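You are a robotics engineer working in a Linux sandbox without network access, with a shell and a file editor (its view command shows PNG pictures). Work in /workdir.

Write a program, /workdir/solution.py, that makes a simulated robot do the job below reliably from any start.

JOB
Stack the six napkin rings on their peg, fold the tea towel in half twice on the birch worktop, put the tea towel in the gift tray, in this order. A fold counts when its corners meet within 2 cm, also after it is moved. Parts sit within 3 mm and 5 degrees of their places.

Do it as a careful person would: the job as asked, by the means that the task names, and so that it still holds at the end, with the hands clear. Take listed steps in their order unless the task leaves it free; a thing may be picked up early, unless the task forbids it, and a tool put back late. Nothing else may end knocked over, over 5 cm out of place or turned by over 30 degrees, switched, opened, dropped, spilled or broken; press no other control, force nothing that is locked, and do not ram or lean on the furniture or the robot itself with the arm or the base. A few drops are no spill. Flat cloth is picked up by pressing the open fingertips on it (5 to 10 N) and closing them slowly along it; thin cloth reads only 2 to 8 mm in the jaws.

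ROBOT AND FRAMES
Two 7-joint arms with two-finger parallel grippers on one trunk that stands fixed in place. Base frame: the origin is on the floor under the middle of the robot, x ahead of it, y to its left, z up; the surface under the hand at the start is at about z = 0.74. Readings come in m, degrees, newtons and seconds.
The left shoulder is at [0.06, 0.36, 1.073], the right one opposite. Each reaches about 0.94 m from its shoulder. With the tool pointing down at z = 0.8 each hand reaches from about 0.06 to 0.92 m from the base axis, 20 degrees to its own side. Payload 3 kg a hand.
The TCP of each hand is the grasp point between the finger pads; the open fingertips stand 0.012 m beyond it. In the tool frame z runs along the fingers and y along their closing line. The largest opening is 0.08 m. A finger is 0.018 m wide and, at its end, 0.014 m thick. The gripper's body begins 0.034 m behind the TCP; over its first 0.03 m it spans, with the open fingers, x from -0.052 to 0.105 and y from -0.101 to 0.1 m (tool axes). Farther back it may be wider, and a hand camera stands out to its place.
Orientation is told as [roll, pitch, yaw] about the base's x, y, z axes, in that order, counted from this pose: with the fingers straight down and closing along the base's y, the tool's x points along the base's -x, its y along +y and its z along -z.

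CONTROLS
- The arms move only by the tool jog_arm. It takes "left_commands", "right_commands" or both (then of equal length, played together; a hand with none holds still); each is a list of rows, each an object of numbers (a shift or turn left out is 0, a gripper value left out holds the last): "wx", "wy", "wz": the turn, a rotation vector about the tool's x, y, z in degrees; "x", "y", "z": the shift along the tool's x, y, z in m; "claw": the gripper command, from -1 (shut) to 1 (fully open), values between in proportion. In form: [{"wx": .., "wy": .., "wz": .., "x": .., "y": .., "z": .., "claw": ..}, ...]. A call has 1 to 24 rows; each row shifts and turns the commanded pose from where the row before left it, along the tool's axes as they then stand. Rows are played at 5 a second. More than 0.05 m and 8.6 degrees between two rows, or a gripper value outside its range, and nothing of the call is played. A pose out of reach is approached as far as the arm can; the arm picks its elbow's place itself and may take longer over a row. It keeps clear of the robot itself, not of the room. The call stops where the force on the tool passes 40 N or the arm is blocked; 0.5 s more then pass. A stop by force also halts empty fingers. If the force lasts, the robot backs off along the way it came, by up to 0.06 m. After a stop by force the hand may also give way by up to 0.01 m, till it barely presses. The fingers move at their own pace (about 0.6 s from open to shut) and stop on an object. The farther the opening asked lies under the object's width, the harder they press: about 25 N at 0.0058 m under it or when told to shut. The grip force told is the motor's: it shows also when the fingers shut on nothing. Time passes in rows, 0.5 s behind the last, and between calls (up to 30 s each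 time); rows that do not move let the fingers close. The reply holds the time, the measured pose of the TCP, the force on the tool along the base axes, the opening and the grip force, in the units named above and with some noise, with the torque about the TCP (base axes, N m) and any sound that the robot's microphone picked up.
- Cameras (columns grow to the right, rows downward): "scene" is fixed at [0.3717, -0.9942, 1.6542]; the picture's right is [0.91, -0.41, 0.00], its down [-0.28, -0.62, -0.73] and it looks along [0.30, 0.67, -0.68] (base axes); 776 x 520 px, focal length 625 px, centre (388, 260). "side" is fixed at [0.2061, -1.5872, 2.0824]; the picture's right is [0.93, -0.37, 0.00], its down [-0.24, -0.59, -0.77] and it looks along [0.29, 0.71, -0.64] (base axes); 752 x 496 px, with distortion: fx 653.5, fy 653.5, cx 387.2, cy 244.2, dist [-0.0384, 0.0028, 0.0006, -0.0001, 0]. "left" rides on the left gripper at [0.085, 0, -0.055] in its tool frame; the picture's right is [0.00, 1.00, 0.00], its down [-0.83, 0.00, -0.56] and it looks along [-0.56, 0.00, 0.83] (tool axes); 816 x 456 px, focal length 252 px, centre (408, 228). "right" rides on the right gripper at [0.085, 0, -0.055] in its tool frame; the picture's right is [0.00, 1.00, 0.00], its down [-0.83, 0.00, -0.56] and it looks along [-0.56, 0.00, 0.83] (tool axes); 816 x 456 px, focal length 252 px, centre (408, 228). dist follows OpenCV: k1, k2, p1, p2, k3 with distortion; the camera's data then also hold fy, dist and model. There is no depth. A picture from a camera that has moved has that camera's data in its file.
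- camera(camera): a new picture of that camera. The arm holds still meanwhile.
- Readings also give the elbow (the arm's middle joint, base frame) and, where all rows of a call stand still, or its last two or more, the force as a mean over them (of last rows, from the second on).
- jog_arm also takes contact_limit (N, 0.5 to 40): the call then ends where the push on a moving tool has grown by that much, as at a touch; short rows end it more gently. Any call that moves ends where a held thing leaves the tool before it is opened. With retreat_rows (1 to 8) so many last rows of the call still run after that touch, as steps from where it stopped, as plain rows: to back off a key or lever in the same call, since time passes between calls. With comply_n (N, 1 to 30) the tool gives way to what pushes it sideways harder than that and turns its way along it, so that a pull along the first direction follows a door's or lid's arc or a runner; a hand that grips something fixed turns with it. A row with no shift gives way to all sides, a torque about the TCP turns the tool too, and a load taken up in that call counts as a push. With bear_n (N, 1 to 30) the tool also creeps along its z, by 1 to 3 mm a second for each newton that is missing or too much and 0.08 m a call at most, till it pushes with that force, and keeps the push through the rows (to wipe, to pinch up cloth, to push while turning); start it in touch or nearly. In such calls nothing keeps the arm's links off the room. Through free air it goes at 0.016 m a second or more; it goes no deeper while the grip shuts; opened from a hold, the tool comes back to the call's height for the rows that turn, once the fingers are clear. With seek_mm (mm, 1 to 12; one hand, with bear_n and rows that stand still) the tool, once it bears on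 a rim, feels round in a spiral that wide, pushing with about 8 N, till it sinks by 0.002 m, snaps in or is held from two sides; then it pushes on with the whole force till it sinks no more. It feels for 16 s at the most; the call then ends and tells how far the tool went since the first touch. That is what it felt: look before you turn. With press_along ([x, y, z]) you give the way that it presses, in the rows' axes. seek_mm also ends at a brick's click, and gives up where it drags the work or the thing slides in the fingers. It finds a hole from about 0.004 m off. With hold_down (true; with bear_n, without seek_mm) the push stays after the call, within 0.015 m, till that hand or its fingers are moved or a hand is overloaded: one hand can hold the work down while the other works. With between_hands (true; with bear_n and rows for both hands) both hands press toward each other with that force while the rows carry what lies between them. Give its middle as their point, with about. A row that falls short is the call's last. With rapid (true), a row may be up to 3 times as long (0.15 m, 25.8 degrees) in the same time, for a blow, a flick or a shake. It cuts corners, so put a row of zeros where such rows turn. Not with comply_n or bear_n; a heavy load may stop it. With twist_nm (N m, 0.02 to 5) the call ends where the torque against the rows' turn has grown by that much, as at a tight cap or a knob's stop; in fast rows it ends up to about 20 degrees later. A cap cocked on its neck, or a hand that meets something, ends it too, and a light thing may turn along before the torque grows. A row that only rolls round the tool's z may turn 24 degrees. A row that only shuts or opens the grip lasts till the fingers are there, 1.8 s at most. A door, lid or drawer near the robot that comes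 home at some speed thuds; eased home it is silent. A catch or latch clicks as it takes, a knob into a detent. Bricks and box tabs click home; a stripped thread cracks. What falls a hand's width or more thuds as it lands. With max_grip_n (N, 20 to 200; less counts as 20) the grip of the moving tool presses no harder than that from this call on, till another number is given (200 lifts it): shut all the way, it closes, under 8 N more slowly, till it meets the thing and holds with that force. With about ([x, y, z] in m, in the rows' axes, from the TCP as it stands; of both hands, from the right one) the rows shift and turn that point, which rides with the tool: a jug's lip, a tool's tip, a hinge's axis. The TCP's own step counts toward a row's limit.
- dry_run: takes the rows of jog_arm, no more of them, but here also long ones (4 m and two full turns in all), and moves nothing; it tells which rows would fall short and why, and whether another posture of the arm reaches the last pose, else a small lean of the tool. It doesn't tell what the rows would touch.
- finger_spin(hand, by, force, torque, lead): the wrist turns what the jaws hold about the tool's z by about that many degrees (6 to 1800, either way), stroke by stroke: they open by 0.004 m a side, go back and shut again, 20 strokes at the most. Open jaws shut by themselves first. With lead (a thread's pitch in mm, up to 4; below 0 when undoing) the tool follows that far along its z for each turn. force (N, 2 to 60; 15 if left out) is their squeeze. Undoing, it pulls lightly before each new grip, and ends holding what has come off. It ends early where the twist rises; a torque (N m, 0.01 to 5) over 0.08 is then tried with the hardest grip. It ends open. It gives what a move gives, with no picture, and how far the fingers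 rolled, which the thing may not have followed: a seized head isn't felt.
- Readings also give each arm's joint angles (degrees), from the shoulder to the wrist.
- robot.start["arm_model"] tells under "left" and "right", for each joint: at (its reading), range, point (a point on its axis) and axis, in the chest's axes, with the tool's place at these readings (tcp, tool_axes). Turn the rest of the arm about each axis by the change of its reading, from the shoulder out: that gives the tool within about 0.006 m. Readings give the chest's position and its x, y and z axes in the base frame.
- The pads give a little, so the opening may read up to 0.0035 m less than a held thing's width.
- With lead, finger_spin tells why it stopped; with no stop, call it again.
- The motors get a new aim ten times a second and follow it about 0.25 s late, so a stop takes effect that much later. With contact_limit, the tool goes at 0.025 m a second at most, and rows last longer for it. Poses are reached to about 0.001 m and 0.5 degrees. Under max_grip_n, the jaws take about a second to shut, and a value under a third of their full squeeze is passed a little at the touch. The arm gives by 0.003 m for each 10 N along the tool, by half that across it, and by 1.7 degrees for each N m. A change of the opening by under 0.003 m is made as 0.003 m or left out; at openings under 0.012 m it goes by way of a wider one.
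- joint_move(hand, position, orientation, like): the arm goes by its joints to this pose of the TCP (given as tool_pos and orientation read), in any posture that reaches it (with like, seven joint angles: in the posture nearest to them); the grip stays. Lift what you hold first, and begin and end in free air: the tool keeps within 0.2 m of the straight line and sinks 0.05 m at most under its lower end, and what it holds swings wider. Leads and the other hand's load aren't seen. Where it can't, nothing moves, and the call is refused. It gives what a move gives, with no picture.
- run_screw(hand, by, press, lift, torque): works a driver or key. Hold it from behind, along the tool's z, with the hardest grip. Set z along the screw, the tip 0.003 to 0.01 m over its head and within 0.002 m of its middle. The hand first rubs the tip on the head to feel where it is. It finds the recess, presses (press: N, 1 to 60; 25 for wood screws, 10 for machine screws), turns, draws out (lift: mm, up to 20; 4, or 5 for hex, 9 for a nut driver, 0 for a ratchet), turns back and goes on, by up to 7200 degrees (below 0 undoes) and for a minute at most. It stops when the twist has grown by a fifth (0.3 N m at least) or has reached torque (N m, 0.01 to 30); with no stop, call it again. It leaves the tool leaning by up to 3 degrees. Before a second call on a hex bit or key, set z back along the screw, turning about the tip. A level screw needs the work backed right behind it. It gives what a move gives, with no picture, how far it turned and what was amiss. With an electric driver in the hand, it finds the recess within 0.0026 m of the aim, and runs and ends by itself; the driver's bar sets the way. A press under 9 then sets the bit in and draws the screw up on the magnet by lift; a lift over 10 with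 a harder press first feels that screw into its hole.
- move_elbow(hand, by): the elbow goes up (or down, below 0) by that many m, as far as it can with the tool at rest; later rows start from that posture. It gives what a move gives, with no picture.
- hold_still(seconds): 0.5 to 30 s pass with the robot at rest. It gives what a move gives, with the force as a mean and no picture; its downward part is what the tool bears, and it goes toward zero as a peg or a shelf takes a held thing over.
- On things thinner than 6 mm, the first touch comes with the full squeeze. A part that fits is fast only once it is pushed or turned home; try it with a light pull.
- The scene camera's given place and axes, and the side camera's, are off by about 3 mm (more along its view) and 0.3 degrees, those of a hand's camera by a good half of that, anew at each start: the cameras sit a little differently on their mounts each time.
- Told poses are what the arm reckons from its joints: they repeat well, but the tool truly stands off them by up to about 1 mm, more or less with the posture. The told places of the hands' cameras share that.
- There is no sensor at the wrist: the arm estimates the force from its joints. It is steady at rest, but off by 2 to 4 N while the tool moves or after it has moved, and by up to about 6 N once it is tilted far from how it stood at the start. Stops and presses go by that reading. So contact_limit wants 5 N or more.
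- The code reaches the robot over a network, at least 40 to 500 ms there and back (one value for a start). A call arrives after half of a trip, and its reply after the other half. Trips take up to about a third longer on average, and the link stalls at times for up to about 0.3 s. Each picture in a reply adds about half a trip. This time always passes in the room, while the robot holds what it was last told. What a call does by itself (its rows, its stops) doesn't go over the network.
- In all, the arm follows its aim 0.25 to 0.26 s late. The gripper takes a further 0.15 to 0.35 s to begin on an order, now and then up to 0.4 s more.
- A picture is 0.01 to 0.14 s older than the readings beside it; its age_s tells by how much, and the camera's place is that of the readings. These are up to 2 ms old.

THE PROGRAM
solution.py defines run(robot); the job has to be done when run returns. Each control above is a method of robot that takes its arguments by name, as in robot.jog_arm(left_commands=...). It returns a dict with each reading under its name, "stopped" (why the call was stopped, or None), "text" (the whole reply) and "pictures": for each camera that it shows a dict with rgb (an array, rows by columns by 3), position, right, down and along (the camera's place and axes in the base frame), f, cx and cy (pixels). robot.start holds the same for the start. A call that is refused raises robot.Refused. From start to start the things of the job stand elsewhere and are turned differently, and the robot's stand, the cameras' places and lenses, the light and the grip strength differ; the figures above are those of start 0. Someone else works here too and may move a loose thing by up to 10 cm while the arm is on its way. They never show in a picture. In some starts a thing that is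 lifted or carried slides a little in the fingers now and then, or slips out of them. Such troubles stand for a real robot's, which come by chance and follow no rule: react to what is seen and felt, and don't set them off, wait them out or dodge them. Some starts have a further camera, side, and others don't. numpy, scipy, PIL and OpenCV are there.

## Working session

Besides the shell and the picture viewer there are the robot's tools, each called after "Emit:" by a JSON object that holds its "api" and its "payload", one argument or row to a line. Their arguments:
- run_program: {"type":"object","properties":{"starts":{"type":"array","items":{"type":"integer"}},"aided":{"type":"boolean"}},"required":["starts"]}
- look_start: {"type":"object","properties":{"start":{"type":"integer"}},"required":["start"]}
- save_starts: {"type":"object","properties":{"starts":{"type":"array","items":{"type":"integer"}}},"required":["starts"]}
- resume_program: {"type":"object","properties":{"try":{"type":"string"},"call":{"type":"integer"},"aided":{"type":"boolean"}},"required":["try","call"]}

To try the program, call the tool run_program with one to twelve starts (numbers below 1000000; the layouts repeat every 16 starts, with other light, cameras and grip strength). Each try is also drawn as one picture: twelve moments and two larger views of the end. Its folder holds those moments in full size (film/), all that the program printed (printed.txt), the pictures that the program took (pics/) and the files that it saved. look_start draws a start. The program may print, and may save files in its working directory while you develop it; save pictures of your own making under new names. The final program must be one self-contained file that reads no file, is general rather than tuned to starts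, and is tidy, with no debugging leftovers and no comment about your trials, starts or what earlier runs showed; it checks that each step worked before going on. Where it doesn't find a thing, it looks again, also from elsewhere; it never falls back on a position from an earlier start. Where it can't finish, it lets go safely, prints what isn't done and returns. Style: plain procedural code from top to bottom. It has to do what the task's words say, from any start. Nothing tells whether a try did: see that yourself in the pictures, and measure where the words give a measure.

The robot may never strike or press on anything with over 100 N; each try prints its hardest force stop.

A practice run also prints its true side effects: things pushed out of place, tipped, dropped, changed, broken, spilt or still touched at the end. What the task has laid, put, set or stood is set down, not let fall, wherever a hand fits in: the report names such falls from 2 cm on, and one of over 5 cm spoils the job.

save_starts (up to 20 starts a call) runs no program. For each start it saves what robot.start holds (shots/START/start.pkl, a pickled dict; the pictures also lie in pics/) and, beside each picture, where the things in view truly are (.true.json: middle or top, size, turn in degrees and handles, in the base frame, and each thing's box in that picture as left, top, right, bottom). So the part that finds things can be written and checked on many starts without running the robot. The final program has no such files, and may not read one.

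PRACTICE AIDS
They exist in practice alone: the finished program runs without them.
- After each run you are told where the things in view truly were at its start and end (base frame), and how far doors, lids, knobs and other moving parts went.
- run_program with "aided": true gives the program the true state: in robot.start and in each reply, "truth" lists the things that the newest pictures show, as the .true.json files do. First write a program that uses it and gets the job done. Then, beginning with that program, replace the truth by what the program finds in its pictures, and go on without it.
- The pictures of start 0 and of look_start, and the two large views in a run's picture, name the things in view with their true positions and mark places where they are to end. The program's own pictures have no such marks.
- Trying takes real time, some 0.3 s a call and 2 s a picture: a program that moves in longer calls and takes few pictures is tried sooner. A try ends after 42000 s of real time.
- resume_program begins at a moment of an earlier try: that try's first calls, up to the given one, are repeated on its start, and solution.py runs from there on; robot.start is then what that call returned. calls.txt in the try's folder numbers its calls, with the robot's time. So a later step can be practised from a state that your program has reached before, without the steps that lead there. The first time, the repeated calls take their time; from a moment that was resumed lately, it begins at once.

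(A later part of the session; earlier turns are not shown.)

```bash
cd /workdir; cat src/a_head.py src/d_motion.py
```

```text
"""Stack six napkin rings on their peg, fold the tea towel in half twice, lay it in the gift tray.

Lengths are in metres, angles in degrees, places in the robot's base frame.
"""
import itertools

import cv2
import numpy as np
from scipy import ndimage
from scipy.spatial.transform import Rotation

# ---------------------------------------------------------------- the things and the robot

TOP = 0.74                      # height of the worktop
BOARD_TOP = TOP + 0.009
RING_COUNT = 6
RING_RADIUS, RING_HEIGHT = 0.023, 0.018
PEG_HEIGHT, FOOT_RADIUS, FOOT_HEIGHT, SHAFT_RADIUS = 0.139, 0.038, 0.016, 0.0167
TOWEL_SIZE = np.array([0.336, 0.46])
BOARD_SIZE = np.array([0.32, 0.16])
TRAY_SIZE = np.array([0.30, 0.25])
TRAY_HEIGHT = 0.025

# Turned bodies as circles: radius, height, and +1 on the outside or -1 in the bore.
RING = np.array([[0.0225, -0.009, 1], [0.0228, 0.0, 1], [0.0225, 0.009, 1],
                 [0.0182, -0.009, -1], [0.0182, 0.009, -1]])
PEG = np.array([[FOOT_RADIUS, 0.0, 1], [FOOT_RADIUS, FOOT_HEIGHT - 0.002, 1]]
               + [[SHAFT_RADIUS, h, 1] for h in np.linspace(0.024, 0.120, 17)]
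               + [[0.0160, 0.126, 1], [0.0140, 0.132, 1], [0.0110, 0.136, 1], [0.0060, 0.1385, 1]])

UP = np.array([0.0, 0.0, 1.0])
FINGERS_DOWN = np.diag([-1.0, 1.0, -1.0])
LEFT_SHOULDER = np.array([0.06, 0.36, 1.073])
TIP, PALM = 0.012, 0.034        # fingertips beyond the TCP, gripper body behind it
PALM_ROW = 425                  # below this row a hand camera sees its own palm
PAD_SEEN = np.array([0.04355, 0.0369, 0.0915])      # middle of an open pad in its camera's axes

# The hand as boxes in its own axes (low corner, high corner): body, camera.
HAND_BOXES = np.array([[[-0.052, -0.101, -0.3], [0.036, 0.101, -PALM]],
                       [[0.0, -0.032, -0.3], [0.105, 0.032, -PALM]]])


class GiveUp(Exception):
    """The job cannot be finished."""


# ---------------------------------------------------------------- geometry

def unit(vector):
    return vector / np.linalg.norm(vector, axis=-1, keepdims=True)


def turn2(angle):
    c, s = np.cos(np.radians(angle)), np.sin(np.radians(angle))
    return np.array([[c, -s], [s, c]])


def swing(source, target):
    """The shortest turn that takes one direction into another."""
    normal = np.cross(source, target)
    angle = np.arctan2(np.linalg.norm(normal), source @ target)
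    return Rotation.from_rotvec(normal / max(np.linalg.norm(normal), 1e-12) * angle).as_matrix()


def angle_between(a, b):
    return np.degrees(np.arccos(np.clip(a @ b, -1.0, 1.0)))


def with_height(points, z):
    points = np.asarray(points, float)[..., :2]
    return np.concatenate([points, np.full(points.shape[:-1] + (1,), z)], axis=-1)


def pose(place, yaw=0.0, lean=(0.0, 0.0)):
    """A hand's pose as six numbers: the TCP, the yaw, and how far its top leans toward x and y."""
    return np.array([*place, yaw, *lean], float)


def axes_of(hand_pose):
    yaw, lean_x, lean_y = hand_pose[3:]
    turn = Rotation.from_rotvec([-lean_y, lean_x, 0], degrees=True) * Rotation.from_euler('z', yaw, degrees=True)
    return turn.as_matrix() @ FINGERS_DOWN


def pose_of(place, axes):
    lean = swing(UP, -axes[:, 2])
    upright = lean.T @ axes @ FINGERS_DOWN
    about = Rotation.from_matrix(lean).as_rotvec(degrees=True)
    return pose(place, np.degrees(np.arctan2(upright[1, 0], upright[0, 0])), (about[1], -about[0]))


def backed_off(hand_pose, distance):
    """The pose drawn back along the fingers."""
    return np.concatenate([hand_pose[:3] - distance * axes_of(hand_pose)[:, 2], hand_pose[3:]])


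def at_height(hand_pose, z):
    return np.concatenate([hand_pose[:2], [z], hand_pose[3:]])


# ---------------------------------------------------------------- moving and looking

HANDS = ('left', 'right')
STRETCHED_OUT = pose((0.66, 0.3, 1.0))
ELBOW_INWARD = [66.0, 30.0, -68.0, 110.0, 33.0, 62.0, -16.0]        # joint angles at that pose
ELBOW_UP = [6.0, 13.0, 0.0, 112.0, 0.0, 55.0, 6.0]


def hand_pose(cell, hand):
    now = cell['now']
    turn = Rotation.from_euler('xyz', now[hand + '_orientation'], degrees=True)
    return pose_of(now[hand + '_tool_pos'], turn.as_matrix() @ FINGERS_DOWN)


def opening(cell, hand):
    return cell['now'][hand + '_width']


def claw_for(width):
    return float(np.clip(width / 0.04 - 1, -1, 1))


def row_between(a, b):
    """The row that takes a hand from one pose to the next."""
    axes = axes_of(a)
    shift = (b[:3] - a[:3]) @ axes
    turn = Rotation.from_matrix(axes.T @ axes_of(b)).as_rotvec(degrees=True)
    return dict(zip(('x', 'y', 'z', 'wx', 'wy', 'wz'), map(float, [*shift, *turn])))


def play(cell, rows, **limits):
    """Play rows for one hand or both; returns why they were stopped, or None."""
    for first in range(0, len(next(iter(rows.values()))), 24):
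        part = {hand + '_commands': own[first:first + 24] for hand, own in rows.items()}
        cell['now'] = cell['robot'].jog_arm(**part, **limits)
        if cell['now']['stopped']:
            return cell['now']['stopped']
    return None


def move(cell, paths, step=0.04, width=None, **limits):
    """Move one hand or both through lists of poses of equal length; returns whether they arrived."""
    ways = np.array([[hand_pose(cell, hand), *path] for hand, path in paths.items()])
    rows = {hand: [] for hand in paths}
    for begin, end in zip(ways[:, :-1].swapaxes(0, 1), ways[:, 1:].swapaxes(0, 1)):
        change = np.linalg.norm((end - begin).reshape(-1, 2, 3), axis=2) / [step, 8.0]
        poses = np.linspace(begin, end, int(change.max()) + 2, axis=1)
        for hand, own in zip(paths, poses):
            rows[hand] += [row_between(a, b) for a, b in zip(own[:-1], own[1:])]
    if width is not None:
        for own in rows.values():
            own[0]['claw'] = claw_for(width)
    stopped = play(cell, rows, **limits)
    return not stopped and all(np.linalg.norm(hand_pose(cell, hand)[:3] - path[-1][:3]) < 0.008
                               for hand, path in paths.items())


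def travel(cell, paths, **options):
    """A move through free air that has to arrive."""
    if not move(cell, paths, **options):
        if not move(cell, {hand: path[-1:] for hand, path in paths.items()}, **options):
            raise GiveUp('a hand cannot get to its place (%s)' % cell['now']['stopped'])


def in_reach(cell, hand, path):
    way = [hand_pose(cell, hand), *path]
    rows = [row_between(a, b) for a, b in zip(way[:-1], way[1:])]
    return 'fall short' not in cell['robot'].dry_run(**{hand + '_commands': rows})['text']


def set_opening(cell, hands, width):
    return play(cell, {hand: [{'claw': claw_for(width)}] for hand in hands})


def look(cell, hand):
    """A new view from a hand's camera, whose place is corrected by where it sees its own open fingers."""
    picture = cell['robot'].camera(camera=hand)['pictures'][hand]
    errors = cell['mount'][hand]
    if opening(cell, hand) > 0.0795:
        error = mount_error(picture)
        errors += [] if error is None else [error]
    view = make_view(picture)
    view['opening'] = opening(cell, hand)
    if errors:
        view['position'] = view['position'] + np.median(errors, axis=0) @ [view['right'], view['down'], view['along']]
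    return view


def rise(cell, hands, height):
    """Draw hands back along their fingers until they are at least that high."""
    poses = {hand: hand_pose(cell, hand) for hand in hands}
    paths = {hand: [backed_off(now, (height - now[2]) / -axes_of(now)[2, 2])]
             for hand, now in poses.items() if now[2] < height - 0.005}
    if paths:
        travel(cell, paths)


def set_left_posture(cell, joints):
    """Swing the left elbow into a posture, with the arm stretched out so that the elbow stays off the wall."""
    rise(cell, ['left'], STRETCHED_OUT[2])
    travel(cell, {'left': [STRETCHED_OUT]}, width=0.08)
    cell['now'] = cell['robot'].joint_move(hand='left', position=STRETCHED_OUT[:3].tolist(),
                                           orientation=[0.0, 0.0, 0.0], like=joints)
```

```bash
cd /workdir; cat src/e_rings.py
```

```text
# ---------------------------------------------------------------- stacking the rings

TRAVEL_HEIGHT = BOARD_TOP + PEG_HEIGHT + 0.06
RING_OPENING = 0.064
RING_AREA = (0.22, -0.08), (0.82, 0.7)
SURVEY_POSES = [pose((0.38, 0.38, 1.0), lean=(8, 0)), pose((0.53, 0.3, 1.0)),
                pose((0.66, 0.36, 1.0)), pose((0.48, 0.14, 1.0), lean=(8, 0))]


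def survey_rings(cell):
    """Find the peg, count the rings on it and find the loose ones; look from more places if some are missing."""
    rise(cell, ['left'], TRAVEL_HEIGHT)
    views = cell['ring views'] = []
    for place in SURVEY_POSES:
        travel(cell, {'left': [place]}, width=0.08)
        views.append(look(cell, 'left'))
        if len(views) < 2:
            continue
        cell['edges'] = cell['edges'] or worktop_limits(views)
        cell['peg'] = find_peg(views, *RING_AREA, cell['stacked'])
        if cell['peg'] is None or cell['edges'] is None:
            continue
        foot = cell['peg'][0]
        cell['stacked'] = count_stacked(max(views[:2], key=lambda view: np.linalg.norm(view['position'] - foot)), cell['peg'])
        loose = [ring for ring in find_rings(views, *RING_AREA) if np.linalg.norm((ring[0] - foot)[:2]) > 0.04]
        cell['rings'] = loose[:RING_COUNT - cell['stacked']]
        if len(cell['rings']) + cell['stacked'] == RING_COUNT and all(ring[2] > 0.65 for ring in cell['rings']):
            return
    if cell['peg'] is None or cell['edges'] is None:
        raise GiveUp('the peg on the worktop was not found')
    if not cell['rings']:
        raise GiveUp('%d of the rings were not found' % (RING_COUNT - cell['stacked']))


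def box_distance(points, boxes):
    """The distance of each point from the nearest of some boxes, below zero inside one."""
    beyond = np.maximum(boxes[:, None, 0] - points, points - boxes[:, None, 1])
    return (np.linalg.norm(np.maximum(beyond, 0), axis=2) + np.minimum(beyond.max(axis=2), 0)).min(axis=0)


def ring_grasps(cell, ring, like=None):
    """Poses for gripping a ring with the pads flat on its sides, the roomiest and easiest first."""
    centre, axis = ring[:2]
    foot, peg_axis = cell['peg']
    spokes = with_height([turn2(angle)[0] for angle in range(0, 360, 15)], 0.0)
    heights = np.arange(0.02, PEG_HEIGHT - 0.01, 0.01)
    shaft = foot + heights[:, None] * peg_axis
    girth = np.where(heights < FOOT_HEIGHT + RING_HEIGHT * cell['stacked'] + 0.01, RING_RADIUS + 0.002, SHAFT_RADIUS)
    rims = [foot + FOOT_RADIUS * spokes + FOOT_HEIGHT * UP]
    rims += [other[0] + RING_RADIUS * spokes @ swing(UP, other[1]).T + 0.009 * other[1]
             for other in cell['rings'] if other is not ring]
    rims = np.concatenate(rims)
    inner, outer = RING_OPENING / 2, RING_OPENING / 2 + 0.018
    boxes = np.concatenate([HAND_BOXES, [[[-0.01, inner, -0.3], [0.01, outer, TIP]],
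                                         [[-0.01, -outer, -0.3], [0.01, -inner, TIP]]]])
    corners = np.array([[box[i, 0], box[j, 1], box[1, 2]] for box in boxes for i in (0, 1) for j in (0, 1)])
    bearing = np.degrees(np.arctan2(*(centre - LEFT_SHOULDER)[1::-1]))
    ranked = []
    for yaw, pitch in itertools.product(range(-150, 101, 10), range(-45, 46, 5)):
        axes = swing(UP, axis) @ Rotation.from_euler('yz', [pitch, yaw], degrees=True).as_matrix() @ FINGERS_DOWN
        along = axes[:, 2]
        tips = corners[8:] * [0.9, 0.9, 1] @ axes.T
        shy = max((-0.0065 - (tips @ axis).min()) / -(along @ axis), (TOP + 0.007 - centre[2] - tips[:, 2].min()) / -along[2])
        place = centre - min(shy, 0.011) * along
        hand_up = -along
        outward = unit(place - LEFT_SHOULDER - ((place - LEFT_SHOULDER) @ UP) * UP)
        wrists = place + np.array([[0.207], [0.26], [0.32]]) * hand_up - 0.088 * unit(outward - (outward @ hand_up) * hand_up)
        wanting = [0.014 - (box_distance((shaft - place) @ axes, boxes) - girth).min(),
                   0.007 - box_distance((rims - place) @ axes, boxes).min(),
                   BOARD_TOP + 0.008 - (place[2] + corners[:8] @ axes[2]).min(),
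                   0.224 - np.linalg.norm(wrists - LEFT_SHOULDER, axis=1).min(),
                   max((place + 0.3 * hand_up)[1] + 0.09, (place[1] + corners @ axes[1]).max() + 0.015) - cell['edges'][1]]
        cost = 2000 * np.maximum(wanting, 0).sum() + 0.12 * abs(pitch) + 0.02 * abs(yaw) + max(yaw - bearing - 100, 0)
        cost += 0.25 * abs(np.degrees(np.arcsin(axes[2, 1]))) + 0.05 * angle_between(hand_up, UP)
        grasp = pose_of(place, axes)
        if like is not None:
            cost += 0.06 * np.linalg.norm(grasp[3:] - like[3:])
        ranked.append((cost, grasp))
    return [grasp for cost, grasp in sorted(ranked, key=lambda pair: pair[0])]


def entry_for(grasp):
    return backed_off(grasp, (TRAVEL_HEIGHT - grasp[2]) / -axes_of(grasp)[2, 2])


def pick_ring(cell, ring):
    """Look at a ring from close by and lift it; returns its centre and axis in the hand, or None."""
    grasps = ring_grasps(cell, ring)
    grasp = next((one for one in grasps[:8] if in_reach(cell, 'left', [entry_for(one), one])), grasps[0])
    path = [entry_for(grasp), backed_off(grasp, 0.065)]
    for _ in range(3):
        if not move(cell, {'left': path}, width=RING_OPENING):
            return None
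        view = look(cell, 'left')
        seen = fit_lying_ring([view], ring[0], [ring[1], UP], 0.004)
        if seen[2] < 0.65:
            return None
        if np.linalg.norm(seen[0] - ring[0]) < 0.004:
            seen = fit_lying_ring([view, view] + cell['ring views'], seen[0], [seen[1], ring[1], UP], 0.002)
        cell['rings'] = [seen if other is ring else other for other in cell['rings']]
        ring, before = seen, grasp
        grasp = ring_grasps(cell, ring, like=before)[0]
        if np.linalg.norm(grasp[:3] - before[:3]) < 0.007 and np.linalg.norm(grasp[3:] - before[3:]) < 13:
            break
        path = [entry_for(before), entry_for(grasp), backed_off(grasp, 0.065)]
    move(cell, {'left': [backed_off(grasp, 0.05), backed_off(grasp, 0.02)]}, step=0.02)
    move(cell, {'left': [grasp]}, step=0.01, contact_limit=8)
    reached = hand_pose(cell, 'left')
    if np.linalg.norm(reached[:3] - grasp[:3]) > 0.007:
        return None
    set_opening(cell, ['left'], 0.0)
    if abs(opening(cell, 'left') - 0.045) > 0.004:
        set_opening(cell, ['left'], RING_OPENING)
        return None
    cell['rings'] = [other for other in cell['rings'] if other is not ring]
    cell['picked at'] = grasp
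    move(cell, {'left': [backed_off(grasp, 0.02), entry_for(grasp)]}, step=0.03)
    return (ring[0] - reached[:3]) @ axes_of(reached) * [1, 0, 1], ring[1] @ axes_of(reached)


def holds_ring(cell):
    return opening(cell, 'left') > 0.035


def look_in_hand(cell, held):
    """A view, and the ring's centre and axis in the hand as it shows them (None if it does not)."""
    view, now = look(cell, 'left'), hand_pose(cell, 'left')
    axes = axes_of(now)
    centre, axis, quality = fit_held_ring(view, now[:3] + axes @ held[0], axes @ held[1], axes)
    return view, ((centre - now[:3]) @ axes, axis @ axes) if quality > 0.6 else None


def over_peg(cell):
    """The upright pose from which the left camera sees the whole peg past a held ring."""
    return pose(with_height(cell['peg'][0] + [0.015, 0, 0], TRAVEL_HEIGHT + 0.005))


def check_peg(cell, view):
    """Measure the peg anew; returns False if it is no longer where it was."""
    foot, axis, quality = fit_peg([view], *cell['peg'], cell['stacked'], 0.003)
    if quality > 0.7:
        cell['peg'] = foot, axis
        return True
    cell['peg'] = find_peg([view], *RING_AREA, cell['stacked']) or cell['peg']
    return False


def threading_pose(cell, held, height):
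    """The pose that holds the ring on the peg's axis with its middle that high above the peg's foot."""
    foot, axis = cell['peg']
    axes = swing(FINGERS_DOWN @ held[1], axis) @ FINGERS_DOWN
    return pose_of(foot + height * axis - axes @ held[0], axes)


def thread_ring(cell, held):
    """Bring the held ring over the peg, lower it as far as the hand can follow, and let it go there."""
    above = PEG_HEIGHT + RING_HEIGHT / 2 + 0.008
    for attempt in range(6):
        if not holds_ring(cell):
            return
        rise(cell, ['left'], TRAVEL_HEIGHT)
        move(cell, {'left': [over_peg(cell) - pose((0.04 * (attempt % 3 == 2), 0, 0))]}, step=0.035)
        if not holds_ring(cell):
            return
        view, seen = look_in_hand(cell, held)
        held = seen or held
        if not check_peg(cell, view):
            continue
        ready = threading_pose(cell, held, above)
        move(cell, {'left': [threading_pose(cell, held, above + 0.025), ready]}, step=0.02)
        if not holds_ring(cell):
            return
        view, seen = look_in_hand(cell, held)
        held = seen or held
        foot, _, quality = fit_peg([view], *cell['peg'], cell['stacked'], 0.002)
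        better = threading_pose(cell, held, above)
        if quality < 0.4 or np.linalg.norm(foot - cell['peg'][0]) > 0.005 or np.linalg.norm(better[:3] - ready[:3]) > 0.006:
            continue
        slant = -axes_of(better)[:, 2] @ cell['peg'][1]
        palm_stop = PEG_HEIGHT - SHAFT_RADIUS - (PALM + held[0][2] - SHAFT_RADIUS - 0.004) / slant
        seat = FOOT_HEIGHT + RING_HEIGHT * (cell['stacked'] + 0.5) + 0.001
        lowest = threading_pose(cell, held, max(palm_stop, seat))
        move(cell, {'left': [better, lowest]}, step=0.008, contact_limit=6)
        now = hand_pose(cell, 'left')
        threaded = (now[:3] + axes_of(now) @ held[0] - cell['peg'][0]) @ cell['peg'][1] < PEG_HEIGHT - 0.01
        if threaded:
            set_opening(cell, ['left'], RING_OPENING)
        move(cell, {'left': [threading_pose(cell, held, above + 0.02)]}, step=0.025)
        if threaded:
            return
    put_ring_back(cell)


def put_ring_back(cell):
    grasp = cell['picked at']
    rise(cell, ['left'], TRAVEL_HEIGHT)
    travel(cell, {'left': [entry_for(grasp), backed_off(grasp, 0.03)]}, step=0.03)
    move(cell, {'left': [grasp]}, step=0.01, contact_limit=6)
    set_opening(cell, ['left'], RING_OPENING)


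def stack_rings(cell):
    for _ in range(RING_COUNT + 10):
        if not cell['rings']:
            survey_rings(cell)
        if cell['stacked'] == RING_COUNT:
            return
        if cell['now']['left_elbow'][1] > cell['edges'][1] - 0.2:
            set_left_posture(cell, ELBOW_INWARD)
        ring = min(cell['rings'], key=lambda one: np.linalg.norm(one[0] - cell['peg'][0]))
        held = pick_ring(cell, ring)
        if held is None:
            cell['rings'] = []
            continue
        thread_ring(cell, held)
        rise(cell, ['left'], TRAVEL_HEIGHT - 0.03)
        travel(cell, {'left': [over_peg(cell) - pose((0.06, 0, 0))]}, width=0.08)
        view = look(cell, 'left')
        cell['stacked'] += 1
        if not check_peg(cell, view) or count_stacked(view, cell['peg']) != cell['stacked']:
            cell['rings'] = []
        elif cell['stacked'] == RING_COUNT:
            return
        cell['stacked'] = min(cell['stacked'], RING_COUNT)
    raise GiveUp('the rings could not all be stacked')
```

```bash
cd /workdir; cat src/f_cloth.py src/z_run.py
```

```text
# ---------------------------------------------------------------- seeing and handling cloth

LOOK_HEIGHT, HOVER_HEIGHT, CLEAR_HEIGHT, TOUCH_HEIGHT = 1.08, TOP + 0.12, TOP + 0.05, TOP + 0.018
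HALF_SIZE, PACKET_SIZE = TOWEL_SIZE * [1, 0.5], TOWEL_SIZE * 0.5


def abreast(middle, half_gap, angle, yaws, lean=0.0):
    """Poses of both hands either side of a point; at angle zero the left hand is on the left."""
    aside, ahead = with_height(turn2(angle) @ [0, half_gap], 0.0), turn2(angle) @ [lean, 0]
    return {'left': pose(middle + aside, angle + yaws[0], ahead), 'right': pose(middle - aside, angle + yaws[1], ahead)}


def look_down(cell, centre):
    """Views from both hands, side by side over a place."""
    rise(cell, HANDS, TRAVEL_HEIGHT)
    middle = with_height(np.clip(centre - [0.085, 0], [0.42, -0.12], [0.66, 0.14]), LOOK_HEIGHT)
    goal = abreast(middle, 0.15, 0.0, (0.0, 0.0))
    parted = {hand: at_height(hand_pose(cell, hand), LOOK_HEIGHT) for hand in HANDS}
    gap = max(0.3 - (parted['left'][1] - parted['right'][1]), 0.0)
    parted['left'][1] += gap / 2
    parted['right'][1] -= gap / 2
    travel(cell, {hand: [parted[hand], goal[hand]] for hand in HANDS}, width=0.08)
    return [look(cell, hand) for hand in HANDS]


def see_cloth(cell, near, size, tolerance, heading=0.0):
    """The towel, expected at that size near a place; looks from elsewhere if its corners do not fit the size."""
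    found = []
    for shift in ((0.0, 0.0), (0.0, 0.03), (-0.04, -0.04), (0.04, 0.0)):
        cloth = find_cloth(look_down(cell, near + shift), cell['board'], size, heading)
        if cloth is None:
            continue
        if cloth['miss'] < tolerance and np.linalg.norm(cloth['centre'] - near) < 0.08:
            return cloth
        found.append(cloth)
        near = cloth['centre']
    if not found:
        raise GiveUp('the towel was not found lying flat at %d x %d cm' % tuple(100 * size))
    return min(found, key=lambda cloth: cloth['miss'])


def see_tray(cell):
    rise(cell, ['right'], TRAVEL_HEIGHT)
    views = []
    for place in ((0.45, -0.38), (0.55, -0.45), (0.42, -0.25)):
        travel(cell, {'right': [pose((*place, LOOK_HEIGHT))]}, width=0.08)
        views.append(look(cell, 'right'))
        cell['tray'] = find_tray(views)
        if cell['tray']:
            return
    raise GiveUp('the gift tray was not found')


def free_stretch(cell):
    """The y of the tray's left edge and of the board's right edge, between which the worktop is free."""
    return rectangle_corners(*cell['tray'], TRAY_SIZE)[:, 1].max(), cell['board'][:, 1].min()


def hover(cell, places, width, cloth):
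    """Bring hands from high up to just above their places; returns whether the cloth still lies as it was seen."""
    paths = {}
    for hand, place in places.items():
        now = hand_pose(cell, hand)
        paths[hand] = [np.array([place[0], now[1], now[2] - 0.04, *place[3:]]), at_height(place, HOVER_HEIGHT)]
    travel(cell, paths, width=width)
    return bare_share([look(cell, hand) for hand in places], cloth['corners']) < 0.04


def press(cell, places, force):
    """Set the fingertips on the cloth and bear on it; returns whether they got down to it."""
    travel(cell, {hand: [at_height(place, CLEAR_HEIGHT)] for hand, place in places.items()}, step=0.03)
    move(cell, {hand: [at_height(place, TOUCH_HEIGHT)] for hand, place in places.items()}, step=0.01, contact_limit=12)
    play(cell, {hand: [{}] * 6 for hand in places}, bear_n=force)
    return all(hand_pose(cell, hand)[2] < TOP + 0.026 for hand in places)


def slide(cell, cloth, starts, ends):
    """Draw the cloth along the worktop under open fingertips; returns whether it was there to be drawn."""
    there = hover(cell, starts, 0.08, cloth) and press(cell, starts, 5)
    if there:
        move(cell, {hand: [at_height(end, hand_pose(cell, hand)[2])] for hand, end in ends.items()}, step=0.01, bear_n=5)
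    rise(cell, ends, HOVER_HEIGHT)
    return there


def holds_cloth(cell, hands):
    return all(0.001 < opening(cell, hand) < 0.014 for hand in hands)


def pinch(cell, hands, force, drift=0.0):
    """Close the fingers slowly along the cloth; a drift of 1 or -1 keeps one of them on its spot."""
    for _ in range(4):
        rows = []
        for gap in np.arange(max(opening(cell, hand) for hand in hands) - 0.006, 0.011, -0.006):
            rows += [{'y': 0.003 * drift}] * abs(drift) + [{'claw': claw_for(gap)}]
        if not play(cell, {hand: rows + [{'claw': -1.0}, {}] for hand in hands}, bear_n=force):
            break
    return holds_cloth(cell, hands)


def take_pleat(cell, cloth, places, width, force):
    """Gather a pleat in both hands; if that fails, smooth it out again and return False."""
    if not (hover(cell, places, width, cloth) and press(cell, places, force)):
        return False
    if pinch(cell, HANDS, force, 0):
        return True
    rows = [{'claw': claw_for(gap)} for gap in np.arange(width, 0.012, -0.008)[::-1]]
    play(cell, {hand: rows for hand in HANDS}, bear_n=force)
    return False


def draw(cell, paths, step=0.04):
    """Move hands that hold the towel through their poses, going on after a stop as long as they hold it."""
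    for _ in range(3):
        arrived = move(cell, paths, step=step)
        if not holds_cloth(cell, paths):
            raise GiveUp('the towel slipped out of the fingers')
        if arrived:
            return
        hand, path = next(iter(paths.items()))
        reached = np.linalg.norm(np.array(path)[:, :3] - hand_pose(cell, hand)[:3], axis=1).argmin()
        paths = {hand: path[reached:] for hand, path in paths.items()}
    raise GiveUp('the towel cannot be carried to its place (%s)' % cell['now']['stopped'])


def carry(cell, stations, half_gap, yaws, step):
    """Move both hands as if joined by a bar, through stations (x, y, z, angle, lean)."""
    stations = np.array(stations, float)
    way = []
    for begin, end in zip(stations[:-1], stations[1:]):
        length = np.linalg.norm((end - begin) * [1, 1, 1, np.radians(1.5 * half_gap), 0.003])
        way += [abreast(one[:3], half_gap, one[3], yaws, one[4]) for one in np.linspace(begin, end, int(length / step) + 2)[1:]]
    draw(cell, {hand: [poses[hand] for poses in way] for hand in HANDS})


def release_crease(cell, width, onward):
    """Open the fingers and take them off the crease in the direction of laying."""
    set_opening(cell, HANDS, width)
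    beyond = {hand: hand_pose(cell, hand) + pose(onward) for hand in HANDS}
    travel(cell, {hand: [place, at_height(place, TOP + 0.06)] for hand, place in beyond.items()}, step=0.012)


# ---------------------------------------------------------------- the job

def let_go(cell):
    """Set down whatever the hands hold, open them and draw them up."""
    holding = [hand for hand in HANDS if 0.001 < opening(cell, hand) < 0.05 and cell['now'][hand + '_grip_force'] > 5]
    if holding:
        move(cell, {hand: [at_height(hand_pose(cell, hand), TOP + 0.022)] for hand in holding}, contact_limit=6)
        set_opening(cell, holding, 0.06)
    for hand in HANDS:
        now = hand_pose(cell, hand)
        move(cell, {hand: [at_height(now, max(now[2], TRAVEL_HEIGHT))]}, step=0.02)


def run(robot):
    cell = {'robot': robot, 'now': robot.start, 'mount': {'left': [], 'right': []},
            'edges': None, 'board': None, 'tray': None, 'peg': None, 'stacked': 0, 'rings': []}
    to_do = ['stacking the rings', 'folding the towel', 'putting the towel in the tray']
    try:
        travel(cell, {'right': [pose((0.5, -0.2, LOOK_HEIGHT))]})
        set_left_posture(cell, ELBOW_UP)
        towel = free_towel(cell, survey_worktop(cell))

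        travel(cell, {'right': [pose((0.48, -0.35, LOOK_HEIGHT))]})
        set_left_posture(cell, ELBOW_INWARD)
        stack_rings(cell)
        to_do.pop(0)

        set_left_posture(cell, ELBOW_UP)
        see_tray(cell)
        packet = see_cloth(cell, second_fold(cell, first_fold(cell, towel['centre'])), PACKET_SIZE, 0.025)
        if packet['miss'] > 0.04:
            raise GiveUp('the corners of the towel do not meet after the second fold')
        to_do.pop(0)

        put_in_tray(cell, packet)
        print('Done: the rings are on the peg and the folded towel lies in the tray.')
    except (GiveUp, robot.Refused) as trouble:
        let_go(cell)
        print('Not done: %s, because %s.' % (', '.join(to_do), trouble))
```

```bash
cd /workdir; cat src/g_towel.py src/dbg.py
```

```text
# ---------------------------------------------------------------- freeing the towel

TUNE = dict(lean=60.0, off=-0.0035, depth=0.150, back=0.0)


def survey_worktop(cell):
    """Find the board, the peg and the tray; returns the towel."""
    views = []
    for place in ((0.58, 0.14), (0.5, 0.14), (0.7, 0.14), (0.58, 0.02)):
        views += look_down(cell, np.array(place))
        cell['board'] = find_board(views)
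        cell['peg'] = find_peg(views[-2:-1], *RING_AREA, 0)
        if cell['board'] is not None and cell['peg'] is not None:
            break
    else:
        raise GiveUp('the peg on its board was not found')
    towel = find_cloth(views, cell['board'], TOWEL_SIZE, 0.0)
    see_tray(cell)
    return see_cloth(cell, towel['centre'] if towel else np.array(place), TOWEL_SIZE, 0.025)


def lift_peg(cell):
    """Raise the empty peg a few millimetres; returns the pose at which it was gripped, or None."""
    for _ in range(3):
        travel(cell, {'left': [at_height(over_peg(cell), LOOK_HEIGHT), over_peg(cell)]}, width=0.08)
        if not check_peg(cell, look(cell, 'left')):
            continue
        foot, axis = cell['peg']
        grasp = pose(foot + (PEG_HEIGHT - 0.024) * axis)
        travel(cell, {'left': [backed_off(grasp, 0.045)]}, width=0.06)
        if move(cell, {'left': [grasp]}, step=0.01, contact_limit=8):
            set_opening(cell, ['left'], 0.0)
            if abs(opening(cell, 'left') - 2 * SHAFT_RADIUS) < 0.005:
                move(cell, {'left': [backed_off(grasp, 0.005)]}, step=0.003)
                return grasp
        set_opening(cell, ['left'], 0.06)
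        rise(cell, ['left'], TRAVEL_HEIGHT)
    raise GiveUp('the peg cannot be lifted off the towel')


def set_peg_down(cell, grasp):
    move(cell, {'left': [backed_off(grasp, -0.002)]}, step=0.002, contact_limit=6)
    set_opening(cell, ['left'], 0.06)
    rise(cell, ['left'], TRAVEL_HEIGHT)


def under_peg(cell, towel):
    return inside(cell['peg'][0], rectangle_corners(towel['centre'], towel['yaw'], TOWEL_SIZE), FOOT_RADIUS + 0.012)


def free_towel(cell, towel):
    """Draw the towel lengthwise off the board, lifting the peg meanwhile if it stands on the towel."""
    for _ in range(4):
        tray_edge, board_edge = free_stretch(cell)
        frame = turn2(towel['yaw'])
        right_edge = rectangle_corners(towel['centre'], towel['yaw'], TOWEL_SIZE)[:, 1].min()
        distance = min(towel['centre'][1] - (tray_edge + board_edge) / 2, right_edge - tray_edge - 0.01) / frame[1, 1]
        if distance < 0.02:
            return towel
        grasp = lift_peg(cell) if under_peg(cell, towel) and not cell['stacked'] else None
        start, end = ({'right': pose(with_height(towel['centre'] + frame @ [0, -0.19 - more], TOP), towel['yaw'] + 90)}
                      for more in (0.0, distance))
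        drawn = slide(cell, towel, start, end)
        if grasp is not None:
            set_peg_down(cell, grasp)
        towel = see_cloth(cell, towel['centre'] - drawn * distance * frame[:, 1], TOWEL_SIZE, 0.025)
    raise GiveUp('the towel cannot be drawn off the board')


# ---------------------------------------------------------------- folding the towel

def work_line(cell):
    """The x along which the towel is folded: as near as the worktop's edge allows, so that both hands reach it."""
    return max(cell['edges'][0] + 0.18, 0.535)


def square_towel(cell, towel):
    """Draw the towel by its near edge to where both hands reach all of it, turning it square; returns it as seen there."""
    for _ in range(4):
        goal = np.array([work_line(cell), np.clip(np.mean(free_stretch(cell)), *(towel['centre'][1] + [-0.03, 0.03]))])
        if np.abs(towel['centre'] - goal).max() < 0.025 and abs(towel['yaw']) < 5:
            return towel if towel['miss'] < 0.005 else see_cloth(cell, towel['centre'], TOWEL_SIZE, 0.005)
        left_now = (towel['centre'] + turn2(towel['yaw']) @ [-0.14, 0])[1]
        left = np.clip(cell['peg'][0][1] - 0.15 - max(left_now, goal[1]), 0.09, 0.16)
        starts, ends = (abreast(with_height(centre + turn2(yaw) @ [-0.14, (left - 0.16) / 2], TOP), (left + 0.16) / 2, yaw, (0.0, 0.0))
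                        for centre, yaw in ((towel['centre'], towel['yaw']), (goal, 0.0)))
        towel = see_cloth(cell, goal if slide(cell, towel, starts, ends) else towel['centre'], TOWEL_SIZE, 0.01)
    raise GiveUp('the towel cannot be laid square for folding')


def first_fold(cell, near):
    """Lift the towel by its middle line, so that its halves hang together, and lay it down again toward the right.

    The hands lean as the hems land, which keeps the upper half from coming out longer. Returns where the towel lies.
    """
    half_gap, yaws = 0.138, (90.0, 90.0)
    for _ in range(3):
        towel = square_towel(cell, free_towel(cell, see_cloth(cell, near, TOWEL_SIZE, 0.025)))
        near, angle = towel['centre'] + turn2(towel['yaw']) @ [0, -0.001], towel['yaw'] - 90
        if take_pleat(cell, towel, abreast(with_height(near, TOP), half_gap, angle, yaws), 0.04, 7):
            break
    else:
        raise GiveUp('the towel cannot be picked up for the first fold')
    x, y = work_line(cell), min(free_stretch(cell)[1] - 0.03, cell['peg'][0][1] - 0.1, 0.205)
    lean, high = TUNE['lean'], TOP + 0.255
    lay = [(x, y - onward, TOP + height, -90, leaning) for onward, height, leaning in
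           ((0.0, 0.24, lean), (0.095, 0.205, lean), (0.205, 0.12, 0.75 * lean), (0.265, 0.05, 10), (0.28, 0.027, 0))]
    carry(cell, [(*near, TOP + 0.014, angle, 0), (*near, high, angle, 0)], half_gap, yaws, 0.018)
    carry(cell, [(*near, high, angle, 0), (x, y, high, -90, lean), lay[0]], half_gap, yaws, 0.012)
    cell['now'] = cell['robot'].hold_still(seconds=1.5)
    carry(cell, lay, half_gap, yaws, 0.018)
    release_crease(cell, 0.02, (0.0, -0.03, 0.0))
    return np.array([x, y - 0.185])


def second_fold(cell, near):
    """The same across the first fold, laid down away from the robot. Returns where the towel lies."""
    half_gap, yaws = 0.088, (-90.0, 90.0)
    for _ in range(3):
        towel = see_cloth(cell, near, HALF_SIZE, 0.012)
        if towel['miss'] > 0.03:
            raise GiveUp('the halves of the towel do not meet after the first fold')
        far, close = towel['corners'][2:]
        angle = np.degrees(np.arctan2(*(far - close)[::-1]))
        near = (far + close) / 2 + turn2(angle) @ [TUNE['off'], -0.025 - half_gap]
        if take_pleat(cell, towel, abreast(with_height(near, TOP), half_gap, angle, yaws), 0.08, 10):
            break
    else:
        raise GiveUp('the towel cannot be picked up for the second fold')
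    x, y, high = work_line(cell) - 0.125, near[1], TOP + 0.185
    lay = [(x + onward, y, TOP + height, 0, 0) for onward, height in ((0.0, 0.185), (0.12, 0.14), (0.23, 0.06), (0.27, 0.025))]
    carry(cell, [(*near, TOP + 0.014, angle, 0), (*near, high, angle, 0), lay[0]], half_gap, yaws, 0.014)
    cell['now'] = cell['robot'].hold_still(seconds=1.0)
    carry(cell, lay, half_gap, yaws, 0.016)
    release_crease(cell, 0.035, (0.035, 0.0, 0.005))
    return np.array([x + 0.2, y])


# ---------------------------------------------------------------- putting the towel in the tray

def see_packet(cell, near, heading):
    """The folded towel as the right hand sees it; its yaw points from its hems to its last crease."""
    rise(cell, ['right'], TRAVEL_HEIGHT)
    for shift in ((-0.09, 0.05), (-0.12, 0.0), (-0.05, -0.06)):
        travel(cell, {'right': [pose((*(near + shift), LOOK_HEIGHT - 0.03))]}, width=0.08)
        views = [look(cell, 'right')]
        packet = find_cloth(views, cell['board'], PACKET_SIZE, heading)
        if packet and np.linalg.norm(packet['centre'] - near) < 0.08:
            return packet
        near = packet['centre'] if packet else near
    raise GiveUp('the folded towel was not found')


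def lay_before_tray(cell, packet):
    """Slide the folded towel until its last crease faces the tray's long wall; returns it as seen there."""
    for _ in range(4):
        see_tray(cell)
        centre, heading = cell['tray'][0], cell['tray'][1] - 90
        goal = centre - 0.275 * turn2(heading)[:, 0]
        if np.linalg.norm(packet['centre'] - goal) < 0.018 and abs(packet['yaw'] - heading) < 7:
            return packet
        start, end = ({'right': pose(with_height(middle - 0.01 * turn2(yaw)[:, 0], TOP), yaw)}
                      for middle, yaw in ((packet['centre'], packet['yaw']), (goal, heading)))
        if slide(cell, packet, start, end):
            packet = see_packet(cell, goal, heading)
        else:
            packet = see_packet(cell, packet['centre'], packet['yaw'])
    raise GiveUp('the folded towel cannot be slid to the tray')


def put_in_tray(cell, packet):
    """Take the folded towel by its last crease and draw it over the tray's wall and down into it."""
    travel(cell, {'left': [pose((0.55, 0.3, LOOK_HEIGHT))]})
    for depth in TUNE['depth'] - np.array([0.0, 0.006, 0.012, 0.018]):
        packet = lay_before_tray(cell, packet)
        offsets = (packet['outline'] - packet['centre']) @ turn2(packet['yaw'])
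        hems = np.median(offsets[(np.abs(offsets[:, 1]) < 0.08) & (offsets[:, 0] < -0.04), 0])
        spot = packet['centre'] + turn2(packet['yaw']) @ [hems + depth + 0.0225, 0]
        place = {'right': pose(with_height(spot, TOP), packet['yaw'] + 90)}
        if hover(cell, place, 0.045, packet) and press(cell, place, 9) and pinch(cell, ['right'], 9, 1):
            break
        set_opening(cell, ['right'], 0.03)
        packet = see_packet(cell, packet['centre'], packet['yaw'])
    else:
        raise GiveUp('the folded towel cannot be picked up')
    centre, heading = cell['tray'][0], cell['tray'][1] - 90
    ahead, last = turn2(heading)[:, 0], depth - 0.078
    path = [pose(with_height(centre + onward * ahead, TOP + height), heading + 90, TUNE['back'] * share * ahead)
            for onward, height, share in ((-0.09, 0.06, 1), (last - 0.05, 0.05, 1), (last, 0.028, 0))]
    draw(cell, {'right': [at_height(hand_pose(cell, 'right'), TOP + 0.06)] + path}, step=0.01)
    set_opening(cell, ['right'], 0.03)
    settle_in_tray(cell)


def settle_in_tray(cell):
    """Check that all of the towel lies inside the tray, and draw it to the middle if it does not."""
    for _ in range(3):
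        see_tray(cell)
        centre, heading = cell['tray'][0], cell['tray'][1] - 90
        packet = see_packet(cell, centre, heading)
        if inside(packet['corners'], rectangle_corners(*cell['tray'], TRAY_SIZE), 0.0).all():
            return
        start, end = ({'right': pose(with_height(middle, TOP), yaw)}
                      for middle, yaw in ((packet['centre'], packet['yaw']), (centre, heading)))
        if not inside(packet['centre'], rectangle_corners(*cell['tray'], TRAY_SIZE), -0.06):
            break
        slide(cell, packet, start, end)
    raise GiveUp('the towel does not lie wholly inside the tray')




# ======== debug layer (development only)
import pickle, time, traceback
DBG = {'log': [], 'truth': None, 'n': 0}
np.set_printoptions(suppress=True, precision=4, linewidth=200)
class Proxy:
    def __init__(self, robot):
        self.r = robot; self.start = robot.start; self.Refused = robot.Refused
        DBG['truth'] = robot.start.get('truth'); DBG['last'] = robot.start
    def __getattr__(self, name):
        f = getattr(self.r, name)
        def g(**kw):
            r = f(**kw); DBG['n'] += 1
            if r.get('truth'): DBG['truth'] = r['truth']
            if 'left_tool_pos' in r: DBG['last'] = r
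            DBG['log'].append((DBG['n'], name, {k: v for k, v in kw.items() if 'commands' not in k}, {k: v for k, v in r.items() if k not in ('pictures',)}))
            if r.get('stopped'): say('STOP', name, {k: v for k, v in kw.items() if 'commands' not in k}, r['stopped'], r.get('left_tool_pos'), r.get('left_force'), r.get('right_tool_pos'), r.get('right_force'))
            if 'sound' in r.get('text', ''): say('SOUND', [l for l in r['text'].splitlines() if 'sound' in l])
            return r
        return g
def say(*a):
    with open('dbg.txt', 'a') as f: print('[%d t=%.0f]' % (DBG['n'], DBG['last']['t']), *a, file=f)
def truth(name): return [t for t in (DBG['truth'] or []) if t['name'] == name]
def wrap(name, after=None, before=None):
    f = globals().get(name)
    if f is None: return
    def g(*a, **k):
        if before: before(*a, **k)
        r = f(*a, **k)
        if after: after(r, *a, **k)
        return r
    globals()[name] = g
def mm(v): return np.round(np.asarray(v) * 1000, 1).tolist()
def ring_txt(ring):
    T = truth('napkin ring'); s = '%s tilt %.0f q%.2f' % (np.round(ring[0], 3), angle_between(ring[1], UP), ring[2] if len(ring) > 2 else 0)
    if T:
        t = min(T, key=lambda t: np.linalg.norm(ring[0] - t['centre'])); s += ' err %s true tilt %s' % (mm(ring[0] - t['centre']), t['tilt'])
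    return s
def peg_txt(peg):
    if peg is None: return 'None'
    T = truth('wooden peg'); s = '%s tilt %.1f' % (np.round(peg[0], 4), angle_between(peg[1], UP))
    if T: s += ' err %s true tilt %s' % (mm(peg[0] + peg[1] * .0695 - T[0]['centre']), T[0]['tilt'])
    return s
def _survey(r, cell):
    say('survey', len(cell['ring views']), 'views; edges', cell['edges'], 'stacked', cell['stacked'], 'peg', peg_txt(cell['peg']), 'mount', [mm(e) for e in cell['mount']['left'][-2:]])
    for g in cell['rings']: say('    ', ring_txt(g))
wrap('survey_rings', _survey)
wrap('ring_grasps', lambda r, cell, ring, like=None: say('grasp', ring_txt(ring), '->', np.round(r[0], 3)))
wrap('pick_ring', lambda r, cell, ring: say('picked', None if r is None else (mm(r[0]), np.round(r[1], 2)), 'w', opening(cell, 'left'), 'elbow', cell['now']['left_elbow']))
def _inhand(r, cell, held):
    now = hand_pose(cell, 'left'); A = axes_of(now)
    say('in hand', None if r[1] is None else (mm(r[1][0]), np.round(r[1][1], 2), ring_txt((now[:3] + A @ r[1][0], A @ r[1][1]))))
wrap('look_in_hand', _inhand)
wrap('fit_peg', lambda r, views, foot, axis, stacked, reach: DBG.__setitem__('pegq', r[2]) or (reach < .0025 and say('   low peg', peg_txt(r), 'q%.2f' % r[2])))
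wrap('check_peg', lambda r, cell, view: say('peg', r, peg_txt(cell['peg']), 'q%.2f' % DBG['pegq']))
wrap('count_stacked', lambda r, view, peg: say('count', r))
def tw_txt():
    t = truth('tea towel')
    if not t: return 'no truth'
    t = t[0]; C = np.array(t['own_corners']); D = [round(1000*np.linalg.norm(C[i]-C[j])) for i, j in ((0,1),(2,3),(0,3),(1,2),(0,2),(1,3))]
    return '%s top %s d %s' % (np.round(C*1000).astype(int).tolist(), t['top_z'], D)
import os
START = int(os.getcwd().split('start')[-1].split('_')[0]) if 'start' in os.getcwd() else 0
def aided(): return DBG['truth'] is not None
def snap(cell, cam='scene'): cell['robot'].camera(camera=cam)
def true_corners(cell, cam='scene'):
    if not aided(): return None
    if cam: snap(cell, cam)
    t = truth('tea towel')
    return np.array(t[0]['own_corners']) if t else None
def ints(v): return np.round(np.asarray(v) * 1000).astype(int).tolist()
def stage(cell, tag):
    C = true_corners(cell)
    if C is None: return say(tag, 'w', mm([opening(cell, h) for h in HANDS]))
    L, R = hand_pose(cell, 'left')[:3], hand_pose(cell, 'right')[:3]; u = unit((L - R)[:2]); v = np.array([u[1], -u[0]])
    say(tag, 'across', ints((C[:, :2] - L[:2]) @ v), 'along', ints((C[:, :2] - L[:2]) @ u), 'z', ints(C[:, 2] - .74), 'w', mm([opening(cell, h) for h in HANDS]))
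def rel(cell, tag, heading, cam='scene'):
    C = true_corners(cell, cam)
    if C is None: return
    q = (C[:, :2] - C[:, :2].mean(0)) @ turn2(heading)
    say('REL', tag, 'long', ints(-q[:, 0]), 'side', ints(q[:, 1]), 'max', round(1000 * max(np.linalg.norm(a - b) for a in C for b in C)), 'top', round(truth('tea towel')[0]['top_z'] * 1000 - 740))
def cloth_txt(r): return '%s yaw %.1f miss %.0f' % (ints(r['centre']), r['yaw'], 1000 * r['miss'])
wrap('see_cloth', lambda r, cell, near, size, *a: say('see', ints(size), cloth_txt(r), ints(r['corners']), 'true', tw_txt()))
wrap('see_packet', lambda r, cell, near, heading: say('packet', cloth_txt(r), 'near', ints(near), round(heading)))
wrap('see_tray', lambda r, cell: say('tray', ints(cell['tray'][0]), cell['tray'][1], [(t['top'], t['yaw']) for t in truth('gift tray') if 'top' in t]))
wrap('survey_worktop', lambda r, cell: say('worktop board', ints(cell['board'].mean(0)), 'peg', peg_txt(cell['peg'])))
wrap('bare_share', lambda r, views, corners: say('bare %.3f' % r))
wrap('lift_peg', lambda r, cell: say('peg lifted', opening(cell, 'left'), cell['now']['left_force']))
wrap('press', lambda r, cell, places, force: r or say('PRESS failed', [hand_pose(cell, h) for h in places]))
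wrap('set_left_posture', lambda r, cell, joints: say('posture', joints[0], cell['now']['left_elbow']))
def _pinch(r, cell, hands, force, drift):
    if len(hands) == 2:
        stage(cell, 'pinch%d' % (1 + (force > 8)))
        if force > 8 and aided(): snap(cell, 'left')
    else: say('grip', r, mm(opening(cell, 'right')))
wrap('pinch', _pinch)
def _fold1(r, cell, near):
    C = true_corners(cell)
    if C is not None: say('PAIR c0-c3', ints(C[0, :2] - C[3, :2]), 'c1-c2', ints(C[1, :2] - C[2, :2]))
wrap('first_fold', _fold1)
wrap('second_fold', lambda r, cell, near: rel(cell, 'free', 0))
wrap('settle_in_tray', lambda r, cell: rel(cell, 'end', cell['tray'][1] - 90, None))

_run = run
def run(robot):
    t0 = time.time(); say('CFG', TUNE) if not DBG.__setitem__('last', robot.start) else 0
    try: _run(Proxy(robot))
    except Exception:
        say(traceback.format_exc()); print("crashed")
    finally:
        say('end, real time', time.time() - t0); pickle.dump(DBG['log'], open('log.pkl', 'wb'))
```

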